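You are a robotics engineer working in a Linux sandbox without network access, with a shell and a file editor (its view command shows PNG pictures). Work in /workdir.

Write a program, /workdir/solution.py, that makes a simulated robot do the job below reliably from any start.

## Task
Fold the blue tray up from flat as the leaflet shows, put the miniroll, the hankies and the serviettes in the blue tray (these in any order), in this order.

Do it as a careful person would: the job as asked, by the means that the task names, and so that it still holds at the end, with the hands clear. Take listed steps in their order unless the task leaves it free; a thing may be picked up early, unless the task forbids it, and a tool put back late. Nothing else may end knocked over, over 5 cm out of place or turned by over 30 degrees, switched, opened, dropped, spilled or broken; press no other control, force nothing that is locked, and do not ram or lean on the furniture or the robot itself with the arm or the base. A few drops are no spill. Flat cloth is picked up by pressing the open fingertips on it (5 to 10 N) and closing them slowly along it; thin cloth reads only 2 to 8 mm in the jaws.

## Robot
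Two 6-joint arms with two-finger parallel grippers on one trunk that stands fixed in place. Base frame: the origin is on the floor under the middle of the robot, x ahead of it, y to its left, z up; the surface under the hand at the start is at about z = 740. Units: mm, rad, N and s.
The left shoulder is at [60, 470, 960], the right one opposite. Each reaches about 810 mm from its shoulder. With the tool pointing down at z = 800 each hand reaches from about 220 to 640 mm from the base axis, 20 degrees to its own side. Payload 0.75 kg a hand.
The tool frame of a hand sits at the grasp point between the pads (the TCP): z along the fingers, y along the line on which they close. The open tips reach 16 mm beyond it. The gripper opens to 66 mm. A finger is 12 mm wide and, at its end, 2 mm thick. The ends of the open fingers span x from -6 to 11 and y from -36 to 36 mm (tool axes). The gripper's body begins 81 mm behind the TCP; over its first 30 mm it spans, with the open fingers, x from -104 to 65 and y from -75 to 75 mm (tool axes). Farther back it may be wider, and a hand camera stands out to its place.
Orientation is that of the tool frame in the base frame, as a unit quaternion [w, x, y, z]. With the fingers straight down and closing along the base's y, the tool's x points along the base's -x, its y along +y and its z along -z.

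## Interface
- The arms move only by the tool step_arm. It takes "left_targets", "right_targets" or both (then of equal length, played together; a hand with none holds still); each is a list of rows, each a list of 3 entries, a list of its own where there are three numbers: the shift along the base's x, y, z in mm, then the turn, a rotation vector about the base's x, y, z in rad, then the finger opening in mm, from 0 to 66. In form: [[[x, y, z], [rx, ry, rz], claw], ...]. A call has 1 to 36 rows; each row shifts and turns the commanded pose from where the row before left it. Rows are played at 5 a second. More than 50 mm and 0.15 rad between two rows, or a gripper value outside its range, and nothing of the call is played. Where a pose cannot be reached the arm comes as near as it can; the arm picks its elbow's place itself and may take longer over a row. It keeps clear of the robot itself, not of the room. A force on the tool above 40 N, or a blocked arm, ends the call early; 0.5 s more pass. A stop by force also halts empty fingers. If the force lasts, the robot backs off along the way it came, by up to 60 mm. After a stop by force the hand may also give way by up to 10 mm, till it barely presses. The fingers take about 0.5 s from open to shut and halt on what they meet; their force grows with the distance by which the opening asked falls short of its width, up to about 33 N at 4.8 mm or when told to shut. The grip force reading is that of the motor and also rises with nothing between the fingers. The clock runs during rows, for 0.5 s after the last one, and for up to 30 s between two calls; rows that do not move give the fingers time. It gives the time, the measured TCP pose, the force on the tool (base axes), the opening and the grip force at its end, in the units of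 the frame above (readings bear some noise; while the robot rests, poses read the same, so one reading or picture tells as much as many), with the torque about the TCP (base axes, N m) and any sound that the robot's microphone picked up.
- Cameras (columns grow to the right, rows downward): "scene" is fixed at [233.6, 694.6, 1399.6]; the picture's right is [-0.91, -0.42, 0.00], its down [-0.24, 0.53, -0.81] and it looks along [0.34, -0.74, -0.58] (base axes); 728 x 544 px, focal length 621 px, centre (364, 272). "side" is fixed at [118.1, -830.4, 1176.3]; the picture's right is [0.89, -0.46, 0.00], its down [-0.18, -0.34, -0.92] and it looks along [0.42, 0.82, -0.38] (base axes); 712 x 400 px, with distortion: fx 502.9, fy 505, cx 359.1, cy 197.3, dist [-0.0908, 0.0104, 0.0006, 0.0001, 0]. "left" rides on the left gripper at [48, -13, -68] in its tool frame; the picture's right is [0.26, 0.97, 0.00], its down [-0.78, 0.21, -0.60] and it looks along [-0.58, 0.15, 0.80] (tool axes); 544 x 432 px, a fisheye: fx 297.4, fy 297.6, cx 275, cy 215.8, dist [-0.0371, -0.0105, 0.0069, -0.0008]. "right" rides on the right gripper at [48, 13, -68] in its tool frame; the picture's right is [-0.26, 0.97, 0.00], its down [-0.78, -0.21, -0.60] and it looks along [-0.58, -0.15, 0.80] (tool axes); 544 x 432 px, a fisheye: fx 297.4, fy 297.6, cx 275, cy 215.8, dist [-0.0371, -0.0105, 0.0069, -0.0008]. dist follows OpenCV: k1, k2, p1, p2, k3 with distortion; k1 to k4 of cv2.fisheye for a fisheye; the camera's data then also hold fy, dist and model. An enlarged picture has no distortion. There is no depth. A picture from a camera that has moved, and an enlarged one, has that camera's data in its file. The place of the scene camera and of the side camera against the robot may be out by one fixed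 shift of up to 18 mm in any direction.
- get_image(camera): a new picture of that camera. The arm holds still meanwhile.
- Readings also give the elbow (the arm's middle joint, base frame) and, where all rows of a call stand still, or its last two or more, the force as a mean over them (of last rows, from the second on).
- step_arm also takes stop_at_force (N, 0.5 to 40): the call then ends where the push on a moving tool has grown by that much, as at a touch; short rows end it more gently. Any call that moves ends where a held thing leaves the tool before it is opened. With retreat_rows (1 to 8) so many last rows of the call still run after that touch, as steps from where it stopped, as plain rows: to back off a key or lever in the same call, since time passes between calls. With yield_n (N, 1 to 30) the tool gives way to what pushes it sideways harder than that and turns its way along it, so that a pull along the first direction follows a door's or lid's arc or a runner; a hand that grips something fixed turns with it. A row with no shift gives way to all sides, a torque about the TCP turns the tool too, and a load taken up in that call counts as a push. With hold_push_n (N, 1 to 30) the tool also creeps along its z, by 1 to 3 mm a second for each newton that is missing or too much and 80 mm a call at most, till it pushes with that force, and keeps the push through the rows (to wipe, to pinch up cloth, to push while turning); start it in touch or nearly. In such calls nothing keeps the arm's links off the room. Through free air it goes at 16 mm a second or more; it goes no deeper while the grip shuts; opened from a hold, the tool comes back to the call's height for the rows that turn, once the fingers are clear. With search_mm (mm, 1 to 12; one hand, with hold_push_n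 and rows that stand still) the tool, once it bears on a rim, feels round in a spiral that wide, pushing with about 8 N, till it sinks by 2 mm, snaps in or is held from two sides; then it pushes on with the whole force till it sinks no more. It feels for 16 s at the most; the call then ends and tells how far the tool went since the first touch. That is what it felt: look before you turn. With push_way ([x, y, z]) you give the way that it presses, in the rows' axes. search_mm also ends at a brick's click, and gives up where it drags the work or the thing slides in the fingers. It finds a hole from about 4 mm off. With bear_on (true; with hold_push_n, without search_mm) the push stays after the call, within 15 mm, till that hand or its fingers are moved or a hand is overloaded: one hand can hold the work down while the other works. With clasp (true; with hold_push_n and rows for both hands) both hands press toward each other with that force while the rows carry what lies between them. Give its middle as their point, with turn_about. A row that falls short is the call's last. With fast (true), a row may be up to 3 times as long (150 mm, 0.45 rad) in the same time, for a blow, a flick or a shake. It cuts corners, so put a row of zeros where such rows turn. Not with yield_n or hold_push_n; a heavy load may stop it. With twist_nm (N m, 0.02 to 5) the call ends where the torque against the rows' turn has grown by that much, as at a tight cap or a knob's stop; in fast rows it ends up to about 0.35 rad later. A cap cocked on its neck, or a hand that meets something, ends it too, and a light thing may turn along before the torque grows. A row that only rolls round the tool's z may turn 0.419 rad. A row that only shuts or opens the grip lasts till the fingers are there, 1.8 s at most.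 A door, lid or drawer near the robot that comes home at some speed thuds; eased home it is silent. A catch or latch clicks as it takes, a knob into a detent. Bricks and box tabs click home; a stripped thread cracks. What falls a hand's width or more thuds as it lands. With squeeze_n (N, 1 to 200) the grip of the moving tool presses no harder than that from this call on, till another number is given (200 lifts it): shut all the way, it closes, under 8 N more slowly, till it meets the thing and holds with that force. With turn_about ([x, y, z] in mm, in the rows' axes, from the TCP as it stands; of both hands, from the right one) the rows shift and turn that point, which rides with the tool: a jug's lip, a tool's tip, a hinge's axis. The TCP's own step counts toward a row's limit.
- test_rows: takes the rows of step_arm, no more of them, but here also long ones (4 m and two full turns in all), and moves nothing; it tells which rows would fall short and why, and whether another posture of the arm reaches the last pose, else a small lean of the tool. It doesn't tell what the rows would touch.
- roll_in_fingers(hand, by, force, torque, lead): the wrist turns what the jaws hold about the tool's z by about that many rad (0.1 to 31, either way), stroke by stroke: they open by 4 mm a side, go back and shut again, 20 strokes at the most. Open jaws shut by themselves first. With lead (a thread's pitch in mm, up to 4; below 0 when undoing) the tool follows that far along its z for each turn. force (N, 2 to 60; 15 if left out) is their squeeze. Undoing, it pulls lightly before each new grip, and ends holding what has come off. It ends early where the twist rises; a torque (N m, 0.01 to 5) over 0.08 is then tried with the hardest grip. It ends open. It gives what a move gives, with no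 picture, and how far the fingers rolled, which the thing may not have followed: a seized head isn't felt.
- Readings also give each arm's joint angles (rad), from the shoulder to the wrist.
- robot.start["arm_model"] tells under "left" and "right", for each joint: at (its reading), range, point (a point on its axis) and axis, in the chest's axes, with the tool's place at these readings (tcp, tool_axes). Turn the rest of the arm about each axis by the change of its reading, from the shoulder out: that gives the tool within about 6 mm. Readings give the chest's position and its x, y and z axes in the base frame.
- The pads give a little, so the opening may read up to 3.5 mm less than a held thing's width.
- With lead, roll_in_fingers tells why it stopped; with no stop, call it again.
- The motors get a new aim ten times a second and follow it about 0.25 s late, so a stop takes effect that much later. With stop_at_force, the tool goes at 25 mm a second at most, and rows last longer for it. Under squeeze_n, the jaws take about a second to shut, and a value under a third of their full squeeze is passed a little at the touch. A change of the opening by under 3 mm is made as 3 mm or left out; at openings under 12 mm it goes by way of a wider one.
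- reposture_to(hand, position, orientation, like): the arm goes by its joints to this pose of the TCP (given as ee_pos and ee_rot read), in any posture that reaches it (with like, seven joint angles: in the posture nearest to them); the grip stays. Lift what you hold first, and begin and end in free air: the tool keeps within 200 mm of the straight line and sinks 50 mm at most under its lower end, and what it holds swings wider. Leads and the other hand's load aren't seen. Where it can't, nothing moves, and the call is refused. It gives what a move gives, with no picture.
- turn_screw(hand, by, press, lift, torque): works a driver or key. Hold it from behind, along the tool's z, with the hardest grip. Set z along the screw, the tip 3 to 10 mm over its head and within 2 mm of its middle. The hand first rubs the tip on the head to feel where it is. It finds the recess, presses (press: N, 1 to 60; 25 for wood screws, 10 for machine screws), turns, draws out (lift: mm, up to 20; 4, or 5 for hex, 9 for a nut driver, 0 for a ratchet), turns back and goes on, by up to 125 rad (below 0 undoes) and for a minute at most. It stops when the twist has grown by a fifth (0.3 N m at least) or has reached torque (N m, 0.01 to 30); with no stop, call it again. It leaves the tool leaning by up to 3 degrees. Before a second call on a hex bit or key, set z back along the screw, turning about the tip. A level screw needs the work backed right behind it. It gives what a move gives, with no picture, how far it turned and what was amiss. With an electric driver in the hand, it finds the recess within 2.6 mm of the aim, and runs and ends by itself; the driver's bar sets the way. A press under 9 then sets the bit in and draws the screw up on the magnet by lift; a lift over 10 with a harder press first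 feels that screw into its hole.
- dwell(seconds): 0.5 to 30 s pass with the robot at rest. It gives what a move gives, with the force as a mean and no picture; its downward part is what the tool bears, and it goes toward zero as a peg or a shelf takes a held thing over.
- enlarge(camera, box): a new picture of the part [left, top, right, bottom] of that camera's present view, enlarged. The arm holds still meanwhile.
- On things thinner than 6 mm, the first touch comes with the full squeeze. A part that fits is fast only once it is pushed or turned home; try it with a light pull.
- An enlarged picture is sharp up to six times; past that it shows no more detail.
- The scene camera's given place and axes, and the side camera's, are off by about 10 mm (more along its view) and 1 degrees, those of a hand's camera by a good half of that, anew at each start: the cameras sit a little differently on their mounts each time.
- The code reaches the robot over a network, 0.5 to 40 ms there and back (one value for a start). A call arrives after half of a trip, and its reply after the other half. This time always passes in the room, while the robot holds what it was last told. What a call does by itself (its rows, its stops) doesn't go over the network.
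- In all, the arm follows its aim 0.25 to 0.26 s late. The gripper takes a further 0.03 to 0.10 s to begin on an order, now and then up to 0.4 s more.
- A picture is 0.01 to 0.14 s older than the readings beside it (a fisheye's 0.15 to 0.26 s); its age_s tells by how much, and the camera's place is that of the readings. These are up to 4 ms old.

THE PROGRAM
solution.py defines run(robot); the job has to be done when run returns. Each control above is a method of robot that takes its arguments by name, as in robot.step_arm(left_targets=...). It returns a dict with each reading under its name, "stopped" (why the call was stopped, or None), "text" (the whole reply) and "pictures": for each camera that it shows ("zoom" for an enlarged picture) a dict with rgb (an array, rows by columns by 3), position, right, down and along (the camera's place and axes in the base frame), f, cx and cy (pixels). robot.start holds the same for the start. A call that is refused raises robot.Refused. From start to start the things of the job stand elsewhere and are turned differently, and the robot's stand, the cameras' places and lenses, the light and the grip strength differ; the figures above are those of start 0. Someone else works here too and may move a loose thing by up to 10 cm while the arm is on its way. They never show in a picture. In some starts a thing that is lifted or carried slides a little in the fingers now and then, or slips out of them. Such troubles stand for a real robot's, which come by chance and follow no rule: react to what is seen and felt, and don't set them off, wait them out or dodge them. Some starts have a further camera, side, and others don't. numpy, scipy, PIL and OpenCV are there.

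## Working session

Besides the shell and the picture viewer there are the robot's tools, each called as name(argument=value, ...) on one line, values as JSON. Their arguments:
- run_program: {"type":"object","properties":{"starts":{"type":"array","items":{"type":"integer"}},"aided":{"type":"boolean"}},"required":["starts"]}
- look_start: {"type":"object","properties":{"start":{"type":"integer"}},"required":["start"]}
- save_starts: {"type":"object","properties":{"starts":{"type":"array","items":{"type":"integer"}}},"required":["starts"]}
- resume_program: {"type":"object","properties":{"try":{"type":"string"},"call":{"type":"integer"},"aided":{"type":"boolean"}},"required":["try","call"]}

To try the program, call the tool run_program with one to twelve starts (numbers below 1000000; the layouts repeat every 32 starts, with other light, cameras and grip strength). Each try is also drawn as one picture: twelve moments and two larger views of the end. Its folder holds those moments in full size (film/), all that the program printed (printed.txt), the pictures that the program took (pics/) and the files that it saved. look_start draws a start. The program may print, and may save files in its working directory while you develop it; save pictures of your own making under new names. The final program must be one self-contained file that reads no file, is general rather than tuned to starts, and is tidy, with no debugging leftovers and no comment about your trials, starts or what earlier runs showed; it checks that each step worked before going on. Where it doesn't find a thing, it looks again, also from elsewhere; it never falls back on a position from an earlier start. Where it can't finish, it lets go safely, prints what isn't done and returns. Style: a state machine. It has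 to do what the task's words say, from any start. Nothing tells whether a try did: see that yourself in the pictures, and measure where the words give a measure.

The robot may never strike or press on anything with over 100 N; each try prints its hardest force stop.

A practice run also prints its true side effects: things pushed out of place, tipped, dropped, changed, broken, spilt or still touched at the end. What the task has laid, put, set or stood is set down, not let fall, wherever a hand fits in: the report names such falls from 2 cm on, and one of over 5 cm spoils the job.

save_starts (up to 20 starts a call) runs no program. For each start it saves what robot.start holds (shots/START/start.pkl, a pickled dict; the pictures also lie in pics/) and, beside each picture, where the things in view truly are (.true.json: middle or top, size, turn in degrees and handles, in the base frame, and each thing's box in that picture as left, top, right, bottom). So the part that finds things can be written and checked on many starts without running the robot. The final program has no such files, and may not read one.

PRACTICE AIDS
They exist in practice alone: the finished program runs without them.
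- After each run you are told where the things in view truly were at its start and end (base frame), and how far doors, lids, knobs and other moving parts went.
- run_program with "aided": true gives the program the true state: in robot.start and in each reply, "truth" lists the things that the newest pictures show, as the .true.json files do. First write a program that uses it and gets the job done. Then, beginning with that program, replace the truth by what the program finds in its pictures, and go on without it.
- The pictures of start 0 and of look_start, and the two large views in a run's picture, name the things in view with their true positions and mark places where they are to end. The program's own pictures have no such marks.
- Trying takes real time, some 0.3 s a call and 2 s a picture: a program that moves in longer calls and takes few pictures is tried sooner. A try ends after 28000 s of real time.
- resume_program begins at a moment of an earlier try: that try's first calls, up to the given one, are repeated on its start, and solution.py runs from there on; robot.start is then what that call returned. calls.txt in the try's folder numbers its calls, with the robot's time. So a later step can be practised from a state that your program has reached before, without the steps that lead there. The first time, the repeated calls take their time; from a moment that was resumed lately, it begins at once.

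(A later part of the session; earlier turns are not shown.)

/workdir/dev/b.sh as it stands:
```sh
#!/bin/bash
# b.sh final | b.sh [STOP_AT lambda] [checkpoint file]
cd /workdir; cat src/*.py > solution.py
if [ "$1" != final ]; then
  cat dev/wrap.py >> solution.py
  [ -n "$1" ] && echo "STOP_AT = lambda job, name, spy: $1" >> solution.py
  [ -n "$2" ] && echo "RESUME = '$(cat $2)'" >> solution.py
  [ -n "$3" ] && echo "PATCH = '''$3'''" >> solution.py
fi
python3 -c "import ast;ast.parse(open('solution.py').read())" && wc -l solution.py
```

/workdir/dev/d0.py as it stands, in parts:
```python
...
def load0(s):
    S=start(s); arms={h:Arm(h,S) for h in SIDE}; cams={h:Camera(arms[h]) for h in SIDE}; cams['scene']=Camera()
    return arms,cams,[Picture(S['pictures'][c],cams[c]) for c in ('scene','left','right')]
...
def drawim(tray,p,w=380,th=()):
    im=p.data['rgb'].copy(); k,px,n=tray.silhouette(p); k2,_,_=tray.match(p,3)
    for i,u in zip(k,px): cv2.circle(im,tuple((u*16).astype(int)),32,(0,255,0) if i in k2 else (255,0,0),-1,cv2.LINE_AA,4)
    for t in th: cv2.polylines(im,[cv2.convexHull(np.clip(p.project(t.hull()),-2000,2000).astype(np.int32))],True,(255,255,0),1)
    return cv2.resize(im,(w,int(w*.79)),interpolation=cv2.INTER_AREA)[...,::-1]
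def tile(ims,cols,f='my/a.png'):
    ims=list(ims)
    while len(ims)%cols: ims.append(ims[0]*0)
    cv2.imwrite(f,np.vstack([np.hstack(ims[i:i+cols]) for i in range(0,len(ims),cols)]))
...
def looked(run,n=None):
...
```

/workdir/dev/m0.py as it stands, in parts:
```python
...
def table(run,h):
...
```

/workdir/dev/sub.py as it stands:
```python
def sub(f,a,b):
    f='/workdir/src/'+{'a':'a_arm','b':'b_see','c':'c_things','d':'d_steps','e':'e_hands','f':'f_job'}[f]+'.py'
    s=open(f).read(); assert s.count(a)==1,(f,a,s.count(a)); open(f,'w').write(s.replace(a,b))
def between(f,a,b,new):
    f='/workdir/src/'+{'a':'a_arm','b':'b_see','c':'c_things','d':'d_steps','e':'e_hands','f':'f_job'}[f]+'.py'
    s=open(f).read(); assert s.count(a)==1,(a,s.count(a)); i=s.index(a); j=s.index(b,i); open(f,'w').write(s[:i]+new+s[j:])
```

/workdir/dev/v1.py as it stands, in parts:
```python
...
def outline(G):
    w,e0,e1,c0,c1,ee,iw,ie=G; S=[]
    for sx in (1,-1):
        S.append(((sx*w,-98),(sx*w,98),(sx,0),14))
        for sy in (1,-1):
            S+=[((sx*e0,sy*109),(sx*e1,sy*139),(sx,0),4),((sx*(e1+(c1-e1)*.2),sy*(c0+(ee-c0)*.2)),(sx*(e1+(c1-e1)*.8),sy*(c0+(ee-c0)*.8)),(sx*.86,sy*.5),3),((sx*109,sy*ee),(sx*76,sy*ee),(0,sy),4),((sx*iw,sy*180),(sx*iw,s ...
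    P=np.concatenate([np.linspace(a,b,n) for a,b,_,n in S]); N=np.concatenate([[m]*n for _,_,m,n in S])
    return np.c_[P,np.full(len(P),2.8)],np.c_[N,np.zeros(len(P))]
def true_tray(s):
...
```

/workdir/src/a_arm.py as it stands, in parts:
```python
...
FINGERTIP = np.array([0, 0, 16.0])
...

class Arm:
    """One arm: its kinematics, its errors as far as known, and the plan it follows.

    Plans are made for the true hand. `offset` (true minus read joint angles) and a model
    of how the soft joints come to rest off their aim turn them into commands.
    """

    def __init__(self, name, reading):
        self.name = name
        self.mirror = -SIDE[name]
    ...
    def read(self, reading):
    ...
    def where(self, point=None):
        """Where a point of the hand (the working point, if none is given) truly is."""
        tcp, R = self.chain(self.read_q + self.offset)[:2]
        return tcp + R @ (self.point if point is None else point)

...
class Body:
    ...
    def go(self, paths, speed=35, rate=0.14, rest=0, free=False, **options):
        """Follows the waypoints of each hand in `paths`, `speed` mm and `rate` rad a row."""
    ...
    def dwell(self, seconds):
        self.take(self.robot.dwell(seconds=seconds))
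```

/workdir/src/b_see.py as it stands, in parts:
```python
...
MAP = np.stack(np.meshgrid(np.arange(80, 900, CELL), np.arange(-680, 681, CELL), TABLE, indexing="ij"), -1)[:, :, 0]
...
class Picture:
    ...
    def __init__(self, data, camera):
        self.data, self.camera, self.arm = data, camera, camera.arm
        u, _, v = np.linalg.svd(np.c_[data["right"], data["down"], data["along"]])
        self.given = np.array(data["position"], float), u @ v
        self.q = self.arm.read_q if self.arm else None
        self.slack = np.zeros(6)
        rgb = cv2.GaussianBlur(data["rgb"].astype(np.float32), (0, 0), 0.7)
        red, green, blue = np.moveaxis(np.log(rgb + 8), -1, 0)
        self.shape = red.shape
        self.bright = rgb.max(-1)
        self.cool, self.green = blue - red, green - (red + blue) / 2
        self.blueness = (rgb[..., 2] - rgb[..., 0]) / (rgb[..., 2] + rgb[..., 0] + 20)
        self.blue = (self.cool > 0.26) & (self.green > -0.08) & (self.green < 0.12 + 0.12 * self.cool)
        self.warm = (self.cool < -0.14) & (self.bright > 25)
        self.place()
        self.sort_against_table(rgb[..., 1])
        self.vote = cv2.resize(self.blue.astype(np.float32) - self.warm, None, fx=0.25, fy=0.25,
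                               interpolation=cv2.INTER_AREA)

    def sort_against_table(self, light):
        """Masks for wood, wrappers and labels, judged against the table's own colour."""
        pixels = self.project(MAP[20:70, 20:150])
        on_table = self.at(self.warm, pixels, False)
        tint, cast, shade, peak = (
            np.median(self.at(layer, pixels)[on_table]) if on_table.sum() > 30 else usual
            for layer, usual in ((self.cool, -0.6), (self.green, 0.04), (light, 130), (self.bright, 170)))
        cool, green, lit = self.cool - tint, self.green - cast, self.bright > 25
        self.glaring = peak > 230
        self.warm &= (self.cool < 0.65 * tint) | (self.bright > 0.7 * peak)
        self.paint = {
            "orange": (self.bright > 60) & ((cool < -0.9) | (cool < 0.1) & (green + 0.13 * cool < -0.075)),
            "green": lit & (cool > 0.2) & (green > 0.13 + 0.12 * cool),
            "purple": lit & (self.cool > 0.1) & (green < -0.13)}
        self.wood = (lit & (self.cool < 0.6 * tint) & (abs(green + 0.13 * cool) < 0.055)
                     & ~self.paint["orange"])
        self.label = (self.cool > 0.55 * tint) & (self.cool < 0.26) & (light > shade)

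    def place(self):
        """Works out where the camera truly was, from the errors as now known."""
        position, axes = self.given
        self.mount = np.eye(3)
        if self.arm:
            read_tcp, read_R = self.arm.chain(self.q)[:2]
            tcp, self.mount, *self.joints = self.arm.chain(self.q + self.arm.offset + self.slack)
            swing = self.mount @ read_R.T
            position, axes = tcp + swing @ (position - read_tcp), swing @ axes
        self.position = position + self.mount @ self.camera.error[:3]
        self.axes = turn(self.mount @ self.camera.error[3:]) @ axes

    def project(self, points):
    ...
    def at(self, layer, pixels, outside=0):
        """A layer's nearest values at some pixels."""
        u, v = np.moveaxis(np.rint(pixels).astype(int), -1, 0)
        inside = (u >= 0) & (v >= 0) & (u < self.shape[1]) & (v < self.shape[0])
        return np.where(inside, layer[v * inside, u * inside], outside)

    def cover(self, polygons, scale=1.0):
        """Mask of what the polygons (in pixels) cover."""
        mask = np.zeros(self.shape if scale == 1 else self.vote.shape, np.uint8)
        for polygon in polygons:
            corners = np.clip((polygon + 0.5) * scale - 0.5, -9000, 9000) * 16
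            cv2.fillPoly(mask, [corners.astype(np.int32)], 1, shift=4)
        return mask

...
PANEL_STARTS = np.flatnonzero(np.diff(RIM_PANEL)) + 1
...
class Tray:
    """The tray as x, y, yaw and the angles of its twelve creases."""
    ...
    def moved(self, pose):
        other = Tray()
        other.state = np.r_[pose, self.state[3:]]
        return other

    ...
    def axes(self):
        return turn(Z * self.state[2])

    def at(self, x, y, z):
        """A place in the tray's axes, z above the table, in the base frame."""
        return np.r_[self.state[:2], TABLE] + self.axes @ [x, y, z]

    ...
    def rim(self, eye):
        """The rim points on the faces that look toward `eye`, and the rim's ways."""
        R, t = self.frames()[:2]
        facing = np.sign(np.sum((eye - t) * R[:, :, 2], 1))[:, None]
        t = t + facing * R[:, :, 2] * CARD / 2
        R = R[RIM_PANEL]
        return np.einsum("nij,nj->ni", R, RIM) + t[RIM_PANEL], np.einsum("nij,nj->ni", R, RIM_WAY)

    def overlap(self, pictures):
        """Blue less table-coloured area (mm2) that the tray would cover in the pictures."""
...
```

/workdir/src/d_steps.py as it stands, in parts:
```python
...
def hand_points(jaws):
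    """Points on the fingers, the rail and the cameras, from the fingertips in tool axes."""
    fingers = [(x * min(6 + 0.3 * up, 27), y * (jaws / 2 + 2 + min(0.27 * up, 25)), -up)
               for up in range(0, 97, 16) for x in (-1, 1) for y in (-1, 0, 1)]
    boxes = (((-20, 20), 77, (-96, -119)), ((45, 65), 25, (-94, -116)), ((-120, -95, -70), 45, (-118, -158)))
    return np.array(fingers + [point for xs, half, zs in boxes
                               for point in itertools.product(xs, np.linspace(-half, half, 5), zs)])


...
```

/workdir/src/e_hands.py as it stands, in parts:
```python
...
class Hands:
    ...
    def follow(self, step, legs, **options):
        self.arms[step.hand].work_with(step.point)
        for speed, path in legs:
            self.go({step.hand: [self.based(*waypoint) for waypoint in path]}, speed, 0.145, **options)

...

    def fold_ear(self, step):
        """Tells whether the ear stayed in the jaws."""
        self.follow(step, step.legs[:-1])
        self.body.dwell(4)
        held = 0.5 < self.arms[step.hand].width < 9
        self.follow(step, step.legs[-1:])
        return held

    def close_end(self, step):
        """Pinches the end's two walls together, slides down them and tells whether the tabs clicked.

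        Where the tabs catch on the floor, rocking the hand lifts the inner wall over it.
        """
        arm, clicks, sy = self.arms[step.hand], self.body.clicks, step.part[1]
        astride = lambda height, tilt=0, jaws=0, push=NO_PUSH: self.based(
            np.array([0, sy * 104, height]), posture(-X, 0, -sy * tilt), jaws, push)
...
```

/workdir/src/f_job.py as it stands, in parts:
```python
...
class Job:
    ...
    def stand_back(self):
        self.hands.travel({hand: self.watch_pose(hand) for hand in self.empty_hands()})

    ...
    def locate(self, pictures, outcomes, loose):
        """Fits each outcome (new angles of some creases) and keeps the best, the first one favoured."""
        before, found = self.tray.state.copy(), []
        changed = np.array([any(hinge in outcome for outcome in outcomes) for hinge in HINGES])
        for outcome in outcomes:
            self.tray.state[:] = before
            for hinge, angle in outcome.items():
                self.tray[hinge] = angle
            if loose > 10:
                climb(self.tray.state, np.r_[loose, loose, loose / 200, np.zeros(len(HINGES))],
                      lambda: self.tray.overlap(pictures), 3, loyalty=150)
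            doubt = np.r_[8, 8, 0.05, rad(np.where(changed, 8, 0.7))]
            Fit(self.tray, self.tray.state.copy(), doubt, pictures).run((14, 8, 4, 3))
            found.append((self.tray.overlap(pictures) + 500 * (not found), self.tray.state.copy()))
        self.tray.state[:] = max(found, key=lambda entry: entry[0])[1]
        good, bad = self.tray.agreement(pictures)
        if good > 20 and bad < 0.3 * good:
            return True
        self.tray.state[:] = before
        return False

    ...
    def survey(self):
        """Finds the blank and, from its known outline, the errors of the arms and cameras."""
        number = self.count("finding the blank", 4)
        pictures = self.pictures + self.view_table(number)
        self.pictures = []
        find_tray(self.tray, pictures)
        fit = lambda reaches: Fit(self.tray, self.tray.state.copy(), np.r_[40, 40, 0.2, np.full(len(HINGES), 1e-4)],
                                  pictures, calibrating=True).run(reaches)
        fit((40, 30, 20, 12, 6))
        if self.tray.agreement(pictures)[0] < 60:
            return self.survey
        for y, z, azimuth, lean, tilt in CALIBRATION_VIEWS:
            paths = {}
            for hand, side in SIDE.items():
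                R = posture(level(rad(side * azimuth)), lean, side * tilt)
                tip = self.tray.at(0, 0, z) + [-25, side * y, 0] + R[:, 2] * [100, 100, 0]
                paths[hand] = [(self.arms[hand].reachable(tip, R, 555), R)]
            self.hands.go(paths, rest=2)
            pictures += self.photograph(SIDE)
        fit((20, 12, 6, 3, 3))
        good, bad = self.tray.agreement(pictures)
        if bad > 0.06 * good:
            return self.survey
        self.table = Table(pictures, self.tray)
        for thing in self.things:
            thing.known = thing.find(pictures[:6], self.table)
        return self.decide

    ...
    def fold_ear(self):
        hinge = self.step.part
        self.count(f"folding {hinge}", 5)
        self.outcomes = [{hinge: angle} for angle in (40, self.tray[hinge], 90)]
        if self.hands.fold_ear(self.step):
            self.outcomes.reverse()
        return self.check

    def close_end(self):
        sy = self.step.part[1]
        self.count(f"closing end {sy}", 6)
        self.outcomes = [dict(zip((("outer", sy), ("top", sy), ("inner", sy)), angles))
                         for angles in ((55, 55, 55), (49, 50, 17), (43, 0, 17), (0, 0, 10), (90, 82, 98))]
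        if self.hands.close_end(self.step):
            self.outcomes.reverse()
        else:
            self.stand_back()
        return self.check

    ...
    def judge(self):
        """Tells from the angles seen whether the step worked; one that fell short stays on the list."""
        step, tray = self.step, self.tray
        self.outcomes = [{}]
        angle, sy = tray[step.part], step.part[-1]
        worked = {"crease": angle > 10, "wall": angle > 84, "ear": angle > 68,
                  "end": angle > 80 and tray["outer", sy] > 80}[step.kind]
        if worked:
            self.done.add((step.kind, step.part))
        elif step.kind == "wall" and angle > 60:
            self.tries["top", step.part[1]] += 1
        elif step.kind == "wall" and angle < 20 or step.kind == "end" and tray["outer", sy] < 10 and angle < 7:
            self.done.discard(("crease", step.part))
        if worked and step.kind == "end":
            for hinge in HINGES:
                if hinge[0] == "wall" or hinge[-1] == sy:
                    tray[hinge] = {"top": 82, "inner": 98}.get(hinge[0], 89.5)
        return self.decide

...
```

View /workdir/my/a.png

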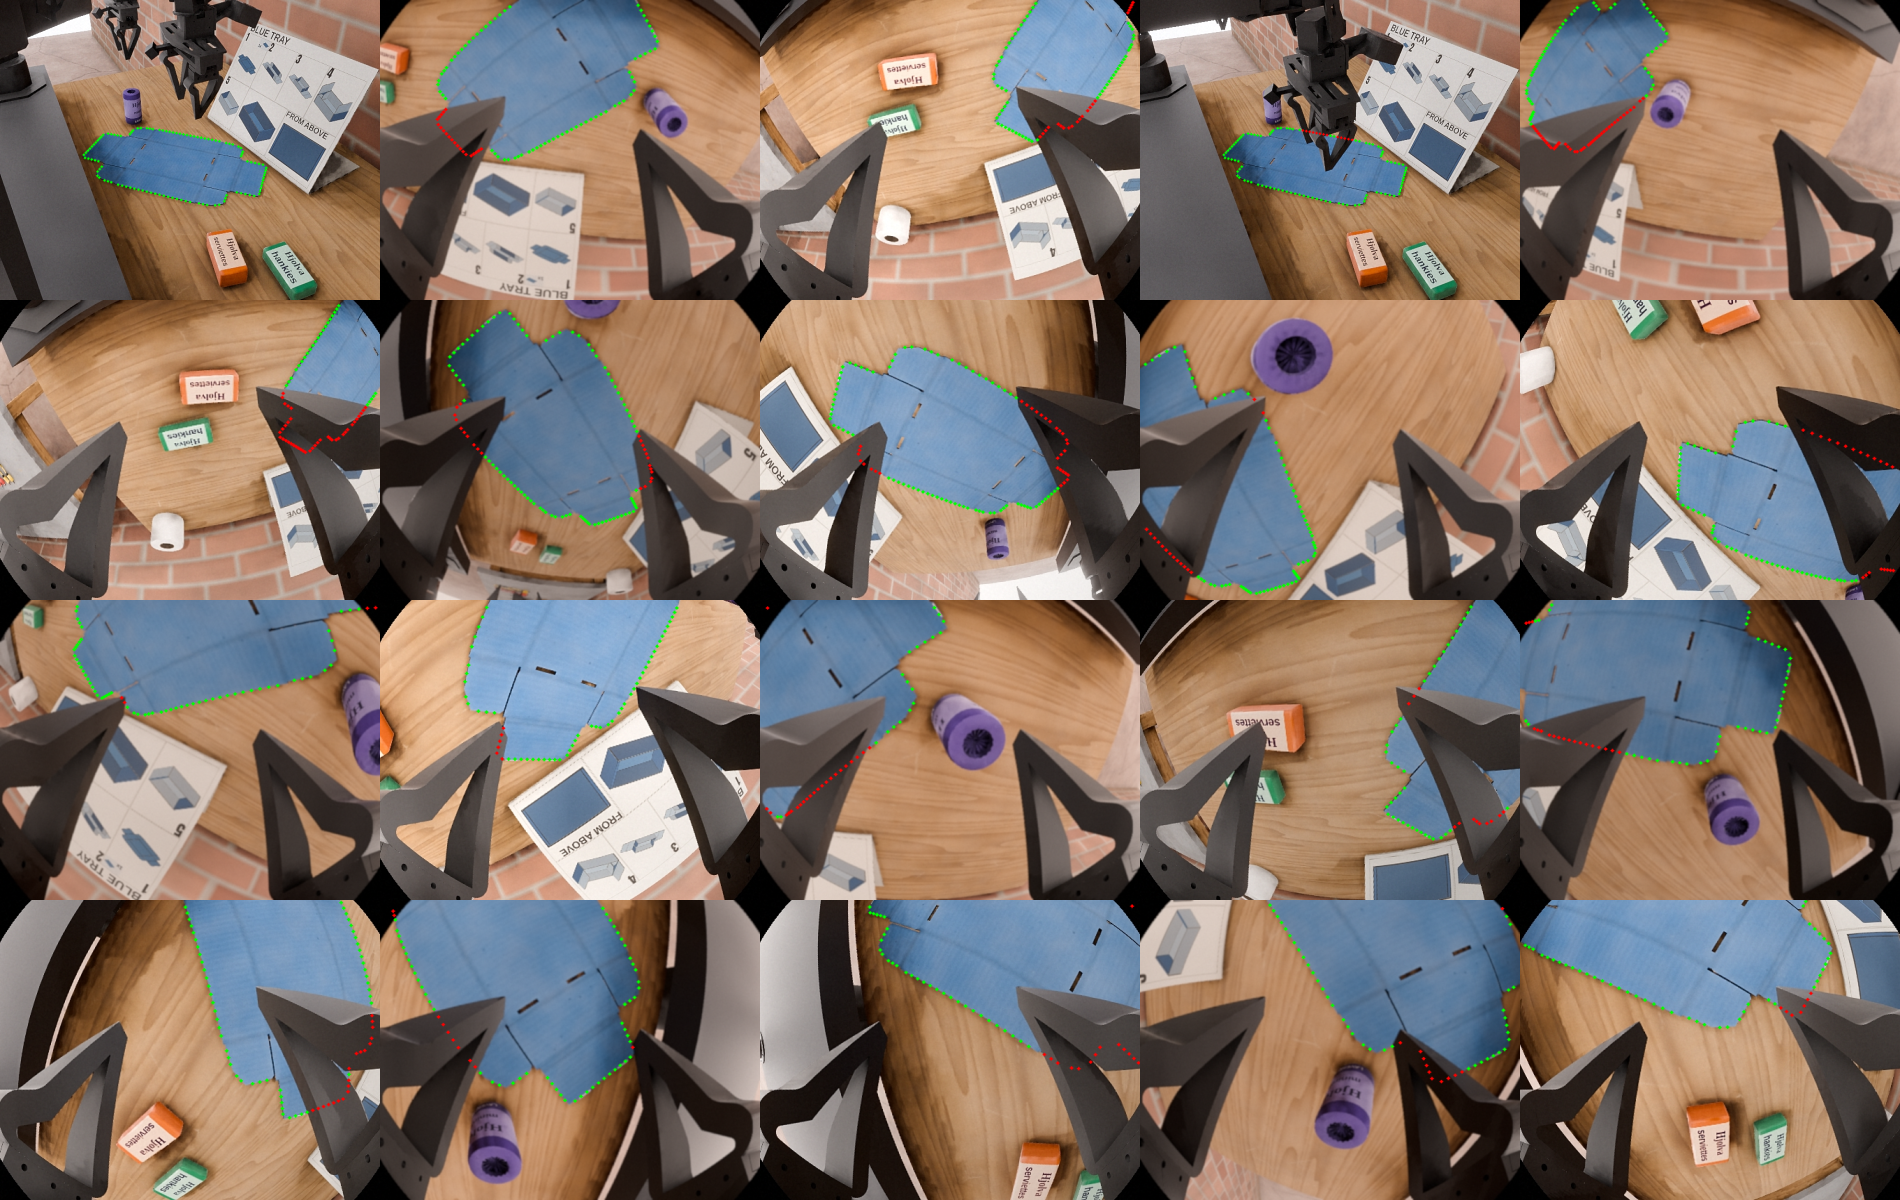

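```bash
cd /workdir; python3 - <<'E'
exec(open('dev/sub.py').read())
# fingers
sub('a','''class Arm:
''','''def finger_points(jaws, side):
    """Points round one finger, from the middle of the fingertips in tool axes."""
    return np.array([(x * min(6 + 0.3 * up, 27), side * (jaws / 2 + y * (2 + min(0.27 * up, 25))), -up)
                     for up in range(0, 97, 16) for x in (-1, 0, 1) for y in (0, 1)])


class Arm:
''')
between('d','''    fingers = [(x * min(6 + 0.3 * up, 27)''','''    boxes = ''','')
sub('d','''    return np.array(fingers + [point for xs, half, zs in boxes
                               for point in itertools.product(xs, np.linspace(-half, half, 5), zs)])''',
'''    body = [point for xs, half, zs in boxes for point in itertools.product(xs, np.linspace(-half, half, 5), zs)]
    return np.r_[finger_points(jaws, -1), finger_points(jaws, 1), body]''')
sub('b','''        self.sort_against_table(rgb[..., 1])
''','''        if self.arm:
            self.leave_out_fingers()
        self.sort_against_table(rgb[..., 1])
''')
sub('b','''    def sort_against_table(self, light):''','''    def leave_out_fingers(self):
        """A colour cast can make the hand's own fingers pass for card or table."""
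        tip, R = self.arm.where(FINGERTIP), self.arm.axes()
        outlines = [self.project(tip + finger_points(self.arm.width, side)[:-6] @ R.T) for side in (-1, 1)]
        clear = self.cover([cv2.convexHull(outline.astype(np.float32))[:, 0] for outline in outlines]) == 0
        self.blue &= clear
        self.warm &= clear

    def sort_against_table(self, light):''')
sub('f','if bad > 0.06 * good:','if bad > 0.1 * good:')
# outcome comparison at one pose
sub('f','''            found.append((self.tray.overlap(pictures) + 500 * (not found), self.tray.state.copy()))
        self.tray.state[:] = max(found, key=lambda entry: entry[0])[1]
''','''            found.append(self.tray.moved(self.tray.state[:3]))
        pose = max(found, key=lambda tray: tray.overlap(pictures)).state[:3]
        self.tray.state[:] = max(found, key=lambda tray: tray.moved(pose).overlap(pictures)
                                 + 500 * (tray is found[0])).state
''')
E
python3 dev/t11.py 055_start51,055_start66,22; python3 dev/t10.py 055_start66 v; python3 dev/t10.py 054_start38,054_start34,053,052,051,050
```

```text
19 20 err [ 8.5 -1.1  0.2] agree (1088, 0) [-0.2  0.2 -0.7  0.5 -1.6 -1.4] [ 0.6 -0.3  0.3 -1.1 -3.3  2.5]
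2 20 err [ 2.6 -1.3  0.5] agree (956, 27) [-1.2  0.2 -0.8  2.9  1.6  0.6] [ 1.2  0.1  0.0 -2.8 -1.6  0.7]
22 19 err [-0.6 -1.0 -0.3] agree (987, 3) [-0.3  0.0 -0.2  0.5  0.6 -1.7] [-0.3  0.0 -0.3 -0.1  1.3  0.9]
029 True [ 3.1 -1.0  0.2] [ 0  0  0  0  0  0  0  0  0  0  0  0] [(75, 20), (33, 0), (49, 0)]
049 True [ 3.4 -1.2  1.0] [ 0  0  0  0  0  0  0  0  0  0  0  0] [(63, 13), (4, 0), (46, 0)]
054 True [ 3.5 -1.1  1.0] [ 0  0  0  1  1  0  0  0  0  0  0  0] [(81, 18), (34, 0), (21, 0)]
061 True [ 2.7 -0.3  0.6] [ 0  0  0  1  1  0  0 -1  0  0 -1  0] [(96, 2), (37, 0), (36, 0)]
065 True [ 2.6 -0.3  0.6] [ 0  0 -1  1  1  0  0 -1  0  0 -1  0] [(65, 5), (42, 0), (40, 0)]
084 True [ 1.7 -0.4  0.2] [-2  1 -1  4  1 -1  0  0  1  0 -1  0] [(68, 2), (2, 0), (39, 0)]
103 True [ 2.0  0.5  0.2] [-2  1 -1  3  1 -1  0  1  0  0  0  0] [(88, 0), (1, 0), (27, 0)]
108 True [ 1.9  0.2  0.6] [-2  1 -1  3  1 -1  0  1  0  0  0  0] [(81, 0), (27, 0), (40, 0)]
128 True [ 2.3  0.6  1.0] [-2  1 -1  3  1 -1  0  1  0  1  1 -1] [(84, 2), (27, 0), (4, 0)]
133 True [ 2.4  0.2  0.9] [-1  1 -1  3  1 -1  0  1  0  0  0 -2] [(92, 0), (58, 0), (42, 0)]
147 True [ 1.6 -0.0  0.6] [-1  1 -1 -1 -2 -1  0  1  0  0  0 -2] [(73, 0), (46, 0), (7, 0)]
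160 True [ 1.8 -0.5  0.7] [-1  1 -1 -2 14  1  0  1  0  0  0 -2] [(74, 3), (43, 1), (7, 0)]
165 True [ 2.4 -0.5  0.7] [-2  1 -1 -2 13  1  0  1  0  0  0 -2] [(73, 7), (30, 0), (45, 0)]
179 True [ 1.5 -0.3  1.0] [ 2  0  0  0 13  1  0  1  0  0  0 -2] [(75, 9), (3, 0), (26, 0)]
184 True [ 1.6 -0.1  1.0] [ 2  0  0 -1 12  1  0  1  0  1  0 -2] [(90, 15), (49, 1), (21, 4)]
197 True [ 1.0 -0.2  0.9] [ 1  0  0 -1 11  1  1  1  0  1  0 -2] [(83, 7), (0, 0), (34, 0)]
209 True [ 1.1  0.1  0.6] [ 2  0  0  0 -1  1  1  1  0  1  0 -2] [(97, 1), (0, 0), (39, 0)]
214 True [ 1.7 -0.5  0.4] [ 1  0  0 -1 -1  1  0  0  0  1  0 -2] [(118, 0), (45, 0), (43, 0)]
227 True [ 1.2  0.3  0.7] [ 1  0  0 -1 -1 -3  1  0  0  1  0 -2] [(95, 2), (39, 0), (0, 1)]
232 True [ 1.4  0.1  0.6] [ 2  0  0 -1 -1 -3  1  0  0  2  0 -2] [(111, 0), (31, 0), (23, 0)]
239 True [ 1.5  0.6  0.3] [ 2  0  0 -1 -1 -3  2 -1  0  2 -1 -2] [(107, 1), (30, 0), (23, 0)]
243 True [ 1.2  0.6  0.3] [ 2  0  0 -1 -1 -3  1 -1  0  2 -1 -2] [(80, 1), (20, 0), (44, 0)]
256 True [ 1.4  0.4  0.2] [ 2  0 -1 -1 -1 -3  2 -1  0  2 -1 -2] [(62, 1), (25, 0), (0, 0)]
268 True [ 0.3  1.0  0.2] [ 12   0 -53  -1  -1  -3   2  -1   0   2  -1  -2] [(66, 6), (23, 0), (0, 0)]
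280 True [ 0.4  1.3  0.2] [ 13   0 -53  -2  -1  -3   2   0   0   2  -1  -2] [(65, 3), (23, 0), (0, 2)]
055_start66 mean [ 1.8 -0.0  0.6] sd [ 0.8  0.6  0.3] max [ 2.7  2.3  0.5]
054_start38 mean [ 3.8 -0.2  0.4] sd [ 1.0  0.7  0.4] max [ 3.5  3.2  2.1]
054_start34 mean [ 2.2 -2.5  0.6] sd [ 0.3  0.3  0.3] max [ 0.8  0.5  0.7]
053 mean [ 0.2  0.4 -0.3] sd [ 0.5  0.4  0.3] max [ 1.0  0.6  0.7]
052 mean [-2.8 10.5 -0.4] sd [  4.2  17.0   1.2] max [ 13.1  44.3   4.2]
051 mean [-1.4  0.4 -0.1] sd [ 0.3  0.6  0.3] max [ 0.8  1.6  0.8]
050 mean [-1.3 -0.2  0.1] sd [ 0.3  0.3  0.3] max [ 0.6  0.7  0.8]
```

```bash
cd /workdir; python3 dev/t10.py 052 v | cut -c1-150; python3 - <<'E'
exec(open('dev/d0.py').read())
ims=[]
for n in (29,184):
    L=looked('055_start66',n); p=L.pics[0]; im=p.data['rgb'].copy(); m=im//3; m[p.warm]=(150,100,30); m[p.blue]=(0,0,220)
    ims+=[drawim(L.tray,p,620),cv2.resize(m,(620,489))[...,::-1]]
tile(ims,2)
E
```

```text
208 True [-1.1  0.5  0.1] [ 1  0 -1 -2  0 -1  2  0  0  1  0 -1] [(80, 0), (41, 0), (48, 0)]
221 True [-1.3  1.8 -0.3] [ 1  0 -1  0 -1 -1  1 -1 -1  1  0 -1] [(73, 0), (0, 0), (38, 0)]
226 True [-1.2  2.0 -0.1] [ 2  0 -1  0 -1  0  2 -1 -1  1  0  0] [(67, 0), (32, 0), (32, 0)]
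233 True [-1.0  1.9 -0.1] [ 2  0 -1 -1 -1  0  3 -1 -1  2 -1 -1] [(58, 0), (31, 0), (33, 0)]
237 True [-1.5  0.5 -0.1] [ 2  0 -1 -2 -1 -1  2 -1 -1  1 -1 -1] [(57, 0), (41, 0), (20, 0)]
250 True [-1.6  2.3  0.1] [ 1  1 -1 -1 -1 -1  2 -1 -1  2 -1 -1] [(71, 0), (0, 0), (29, 0)]
255 True [-1.0  0.2  0.2] [ 1  1 -1 -1 -1  0  2 -2 -2  2 -1 -1] [(50, 0), (37, 0), (44, 0)]
268 True [ 0.6  1.1  0.8] [ 1  1 -1  0 -1 -2  2 -2 -2  2 -1 -1] [(54, 0), (37, 0), (0, 0)]
296 True [ 0.0  1.2  0.1] [ 2  1  1  0 -1  1  2 -1 -1  7 -1 -3] [(52, 0), (11, 0), (0, 0)]
308 True [ 0.1  4.3 -0.1] [ 1  1 -1  0 -1 -2  2 -1 -1 16  0  9] [(51, 3), (10, 1), (44, 0)]
312 True [-0.6  5.7 -0.1] [ 1  1 -1  0 -1 -2  2 -2 -2 16  0  9] [(39, 2), (17, 0), (42, 1)]
336 True [-1.3  2.8  0.1] [  1   1   4  -2  -1   2   2  -1  -1   1  12 -13] [(21, 0), (25, 0), (2, 0)]
358 True [-9.3 46.1 -1.3] [ 6  1 16 -1  0  3  3 -1 -1 80 49 54] [(50, 3), (3, 0), (0, 0)]
363 False [-9.3 46.1 -1.3] [ 6  1 16 -1  0  3  3 -1 -1 80 49 54] [(49, 6), (20, 13), (12, 57)]
409 False [-14.3  41.1  -4.3] [16  0 33 10 -1 24 12 -2 -4 80 50 54] [(1, 30), (0, 0), (0, 5)]
052 mean [-2.8 10.5 -0.4] sd [  4.2  17.0   1.2] max [ 13.1  44.3   4.2]
```

View /workdir/my/a.png

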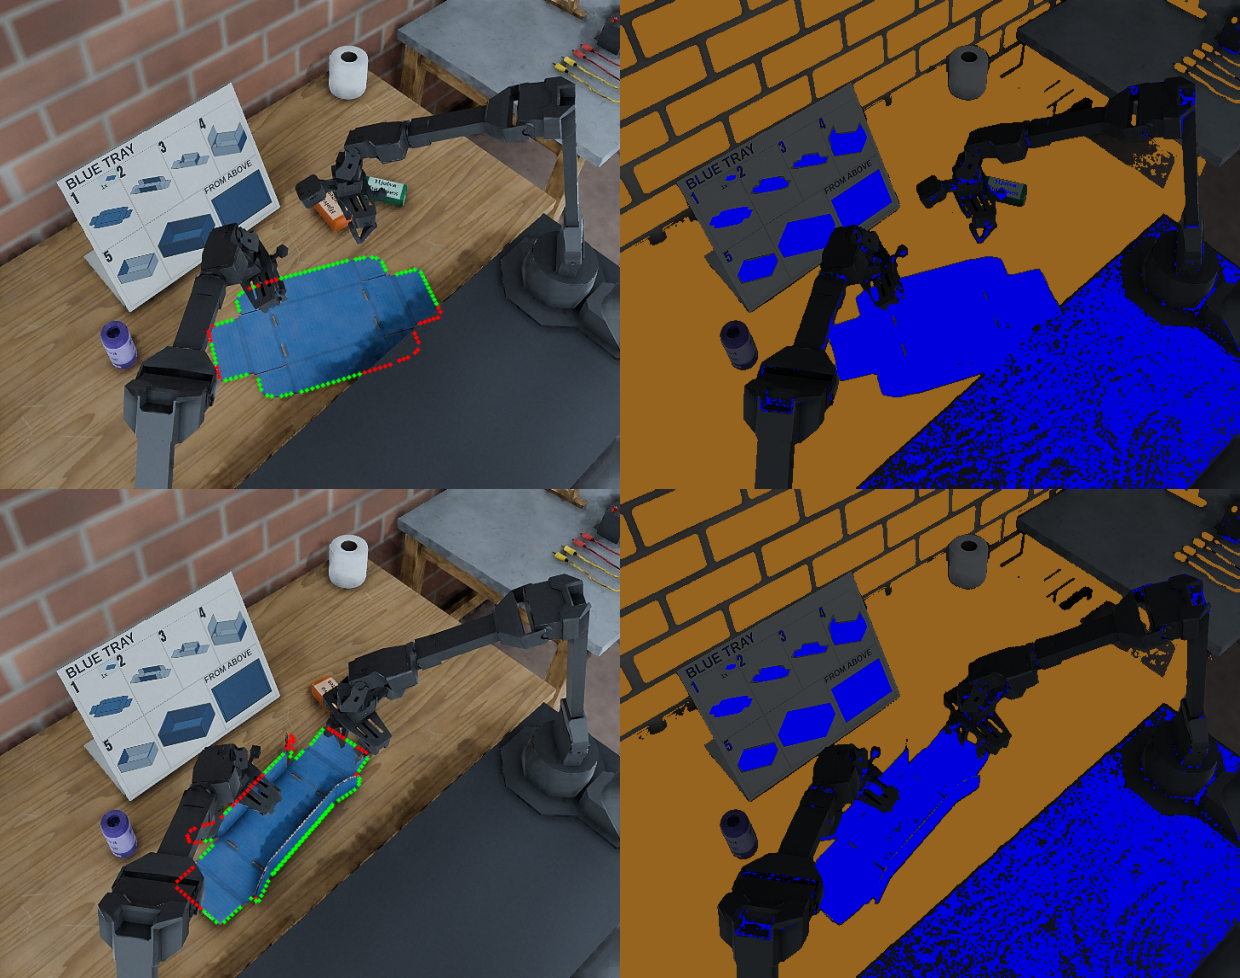

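```bash
cd /workdir; cat > dev/t13.py <<'E'
exec(open('dev/d0.py').read())
rows=[]
def stat(tray,p,tag):
    px=p.project(tray.rim(p.position)[0]); m=cv2.erode(p.cover(np.split(px,PANEL_STARTS)),np.ones((15,15)))>0
    m&=p.blue
    if m.sum()<800: return
    pix=p.project(MAP[20:70,20:150]); on=p.at(p.warm,pix,False); tint=np.median(p.at(p.cool,pix)[on])
    pl=p.at(p.cool,p.project(np.array([(x,y,833.) for x in range(100,171,10) for y in range(-250,251,20)])),np.nan)
    pl=pl[np.isfinite(pl)]
    rows.append((tint,*np.percentile(p.cool[m],(3,50)),np.percentile(pl,80) if len(pl)>30 else np.nan,p.arm is None,tag))
for s in range(32):
    a,c,P=load0(s); t,y=true_tray(s); tr=Tray(t[0],t[1],y)
    for p in P: stat(tr,p,s)
for f in sorted(glob.glob('runs/05[2-5]*/look_*.pkl'))[::4]:
    L=looked(f)
    for p in L.pics: stat(L.true if 0 else L.tray,p,100+int(f[5:8]))
R=np.array(rows,float); np.set_printoptions(precision=2)
import matplotlib; matplotlib.use('Agg'); import matplotlib.pyplot as plt
plt.figure(figsize=(9,6))
for k,c in ((1,'c'),(2,'b'),(3,'k')): plt.scatter(R[:,0],R[:,k],c=c,s=np.where(R[:,5]>99,6,20))
plt.grid(); plt.savefig('my/a.png',dpi=80)
E
python3 dev/t13.py
```

```text
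numpy/_core/fromnumeric.py:3860: RuntimeWarning: Mean of empty slice.
  return _methods._mean(a, axis=axis, dtype=dtype,
numpy/_core/_methods.py:144: RuntimeWarning: invalid value encountered in divide
  ret = ret.dtype.type(ret / rcount)
Traceback (most recent call last):
  File "/workdir/dev/t13.py", line 18, in <module>
    import matplotlib; matplotlib.use('Agg'); import matplotlib.pyplot as plt
    ^^^^^^^^^^^^^^^^^
ModuleNotFoundError: No module named 'matplotlib'
```

View /workdir/my/a.png

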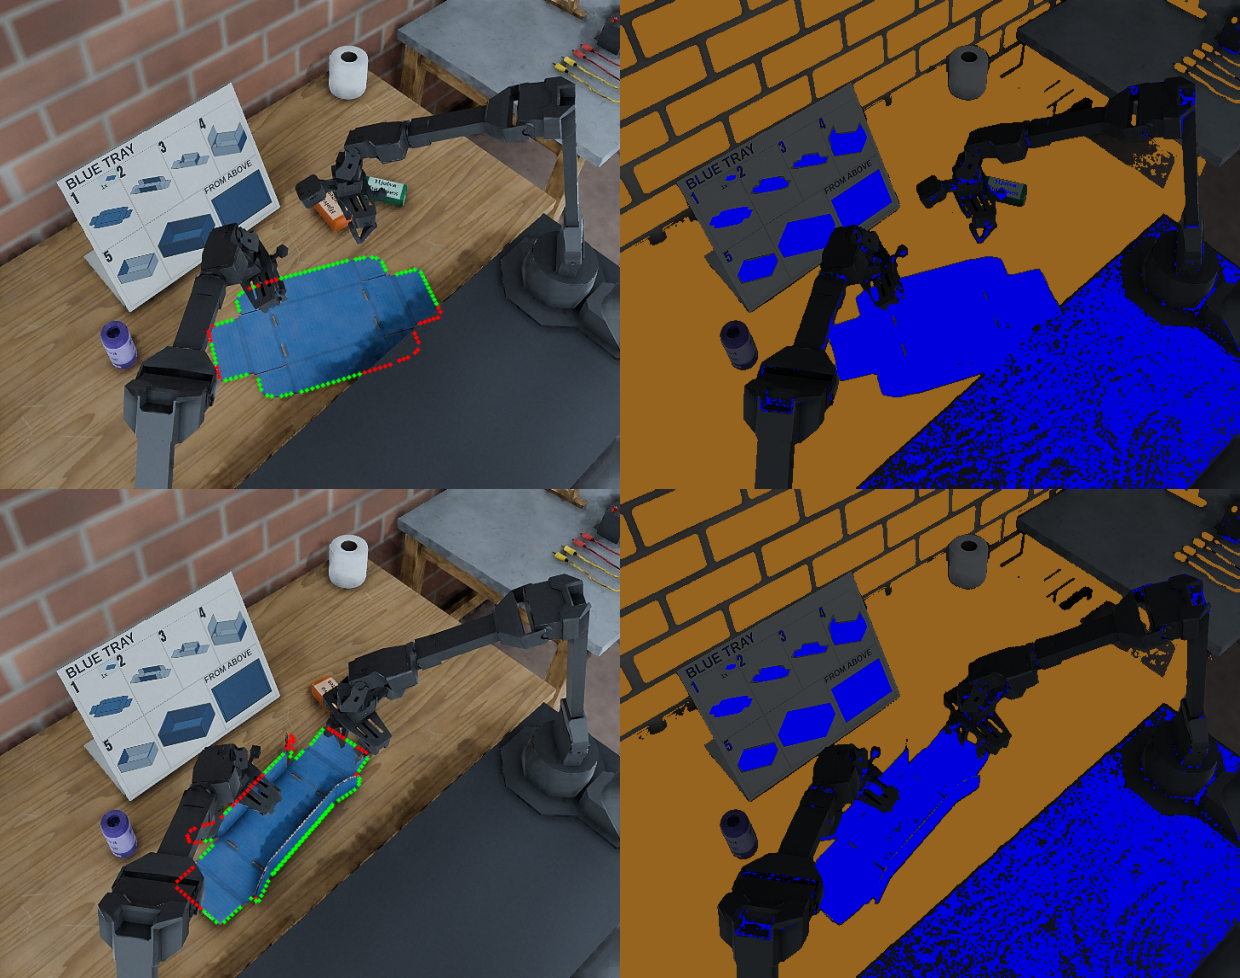

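```bash
cd /workdir; sed -i '/^import matplotlib/,$d' dev/t13.py; cat >> dev/t13.py <<'E'
R=R[np.isfinite(R[:,0])]; np.set_printoptions(precision=2,floatmode='fixed')
for lo,hi in ((-2,-.85),(-.85,-.7),(-.7,-.6),(-.6,-.5),(-.5,-.4),(-.4,0)):
    S=R[(R[:,0]>=lo)&(R[:,0]<hi)]
    if len(S): print(lo,hi,len(S),'tray p3',np.percentile(S[:,1],(0,10,50)),'med',np.percentile(S[:,2],(0,10,50,100)),'plate',np.nanpercentile(S[:,3],(50,90,100)))
S=R[np.isfinite(R[:,3])]; S=S[np.argsort(-S[:,3])][:14]; print(S)
E
python3 dev/t13.py 2>/dev/null
```

```text
-0.85 -0.7 3 tray p3 [ 0.58  0.58  0.58] med [ 0.71  0.73  0.84  0.85] plate [ 0.01  0.03  0.03]
-0.7 -0.6 28 tray p3 [ 0.33  0.45  0.64] med [ 0.63  0.72  0.92  1.29] plate [ 0.10  0.11  0.11]
-0.6 -0.5 55 tray p3 [ 0.31  0.44  0.61] med [ 0.61  0.68  0.85  1.31] plate [ 0.14  0.18  0.18]
-0.5 -0.4 86 tray p3 [ 0.30  0.39  0.57] med [ 0.51  0.58  0.80  1.29] plate [ 0.17  0.28  0.28]
-0.4 0 25 tray p3 [ 0.27  0.39  0.49] med [ 0.32  0.51  0.59  1.26] plate [ 0.16  0.18  0.18]
[[ -0.49   0.33   1.20   0.28   1.00 155.00]
 [ -0.48   0.49   1.19   0.28   1.00 155.00]
 [ -0.48   0.31   1.12   0.28   1.00 155.00]
 [ -0.49   0.30   1.22   0.28   1.00 155.00]
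 [ -0.47   0.83   1.02   0.27   1.00 155.00]
 [ -0.47   0.34   1.15   0.27   1.00 155.00]
 [ -0.42   0.66   0.81   0.22   1.00  30.00]
 [ -0.46   0.67   0.84   0.19   1.00  14.00]
 [ -0.46   0.38   0.76   0.18   1.00   8.00]
 [ -0.47   0.75   0.91   0.18   0.00 155.00]
 [ -0.55   0.48   1.00   0.18   1.00 154.00]
 [ -0.55   0.89   1.11   0.18   0.00 155.00]
 [ -0.48   0.65   0.85   0.18   1.00  31.00]
 [ -0.53   0.41   0.91   0.18   1.00 154.00]]
```

```bash
cd /workdir; python3 - <<'E'
exec(open('dev/sub.py').read())
sub('b','''        self.blue = (self.cool > 0.26) & (self.green > -0.08) & (self.green < 0.12 + 0.12 * self.cool)
''','''        vivid = np.median(np.r_[self.cool[self.cool > 0.45], np.zeros(500)])
        self.blue = ((self.cool > max(0.26, 0.38 * vivid))
                     & (self.green > -0.08) & (self.green < 0.12 + 0.12 * self.cool))
''')
# ear: no sweep with empty jaws
between('e','''    def fold_ear(self, step):''','''    def close_end''','''    def fold_ear(self, step):
        """Tells whether the ear was in the jaws all the way."""
        arm = self.arms[step.hand]
        holding = lambda: 0.5 < arm.width < 9
        self.follow(step, step.legs[:2])
        if not holding():
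            self.go({step.hand: [(None, None, 44), (None,)]})
            return False
        self.follow(step, step.legs[2:-1])
        self.body.dwell(4)
        held = holding()
        self.follow(step, step.legs[-1:])
        return held

''')
sub('f','''        self.outcomes = [{hinge: angle} for angle in (40, self.tray[hinge], 90)]
        if self.hands.fold_ear(self.step):
            self.outcomes.reverse()
        return self.check
''','''        wall = "wall", hinge[1]
        self.outcomes = [{hinge: angle, wall: self.tray[wall]} for angle in (self.tray[hinge], -40, 0, 45, 90)]
        if self.hands.fold_ear(self.step):
            self.outcomes = [{hinge: 90}, {hinge: 45}]
        else:
            self.stand_back()
        return self.check
''')
sub('f','''"ear": angle > 68,
''','''
                  "ear": angle > 68 and tray["wall", step.part[1]] > 81,
''')
sub('f','''"wall": angle > 84, \n''','''"wall": angle > 84,\n''')
E
grep -n '"ear": angle' -B3 -A3 src/f_job.py; python3 dev/t11.py 055_start51,055_start66,22,30; python3 dev/t10.py 055_start66,054_start38,054_start34,053,051,050; cat dev/t3.py | head -30
```

```text
298-        self.outcomes = [{}]
299-        angle, sy = tray[step.part], step.part[-1]
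300-        worked = {"crease": angle > 10, "wall": angle > 84,
301:                  "ear": angle > 68 and tray["wall", step.part[1]] > 81,
302-                  "end": angle > 80 and tray["outer", sy] > 80}[step.kind]
303-        if worked:
304-            self.done.add((step.kind, step.part))
19 20 err [ 8.5 -1.1  0.2] agree (1088, 0) [-0.2  0.2 -0.7  0.5 -1.6 -1.4] [ 0.6 -0.3  0.3 -1.1 -3.3  2.5]
2 20 err [ 2.6 -1.3  0.5] agree (956, 0) [-1.2  0.2 -0.8  2.9  1.6  0.6] [ 1.2  0.1  0.0 -2.8 -1.6  0.7]
22 19 err [-0.6 -1.0 -0.3] agree (987, 3) [-0.3  0.0 -0.2  0.5  0.6 -1.7] [-0.3  0.0 -0.3 -0.1  1.3  0.9]
30 19 err [-0.5  2.1  0.2] agree (896, 0) [ 1.3  0.5 -0.9 -4.0  1.3  0.6] [ 0.4  0.3 -0.4 -0.2  0.0 -4.6]
055_start66 mean [ 1.8 -0.0  0.6] sd [ 0.8  0.6  0.3] max [ 2.7  2.2  0.5]
054_start38 mean [ 3.8 -0.2  0.4] sd [ 1.0  0.8  0.4] max [ 3.5  3.3  2.1]
054_start34 mean [ 2.2 -2.5  0.6] sd [ 0.3  0.3  0.3] max [ 0.8  0.5  0.7]
053 mean [ 0.2  0.4 -0.3] sd [ 0.4  0.4  0.2] max [ 0.9  0.6  0.5]
051 mean [-1.4  0.4 -0.1] sd [ 0.3  0.6  0.3] max [ 0.7  1.6  0.8]
050 mean [-1.3 -0.2  0.1] sd [ 0.3  0.3  0.3] max [ 0.6  0.7  0.8]
exec(open('dev/t1.py').read().split("if __name__")[0])
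def load0(s):
    S=start(s); arms={h:Arm(h,S) for h in SIDE}; cams={h:Camera(arms[h]) for h in SIDE}; cams['scene']=Camera()
    return arms,cams,[Picture(S['pictures'][c],cams[c]) for c in ('scene','left','right')]
if __name__=='__main__':
  for s in range(32):
    arms,cams,P=load0(s); c,y=true_tray(s); tr=np.r_[c[:2],y]; t=Tray(); t0=time.time(); find_tray(t,P); t1=time.time()
    o='%d %s %.1f'%(s,(t.state[:3]-tr)*[1,1,57.3],t1-t0)
    Fit(t,t.state.copy(),FLAT,P,True).run((40,30,20,12,6,3))
    print(o,(t.state[:3]-tr)*[1,1,57.3],[tuple(map(int,t.agreement([p]))) for p in P],deg(arms['left'].offset)[[3,5]],deg(arms['right'].offset)[[3,5]])
```

```bash
cd /workdir; python3 - <<'E'
exec(open('dev/sub.py').read())
sub('f','self.outcomes = [{hinge: 90}, {hinge: 45}]','self.outcomes = [{hinge: angle, wall: 88} for angle in (90, 45)]')
E
cat > dev/std.sh <<'E'
#!/bin/bash
/workdir/dev/b.sh "spy.t>900 or job.tries['recovering from a jolt or a slip']>4 or max([0]+[v for k,v in job.tries.items() if str(k)[:4] in ('crea','rais','fold','clos')])>3" "$@"
E
chmod +x dev/std.sh; dev/std.sh
```

```text
1887 solution.py
```

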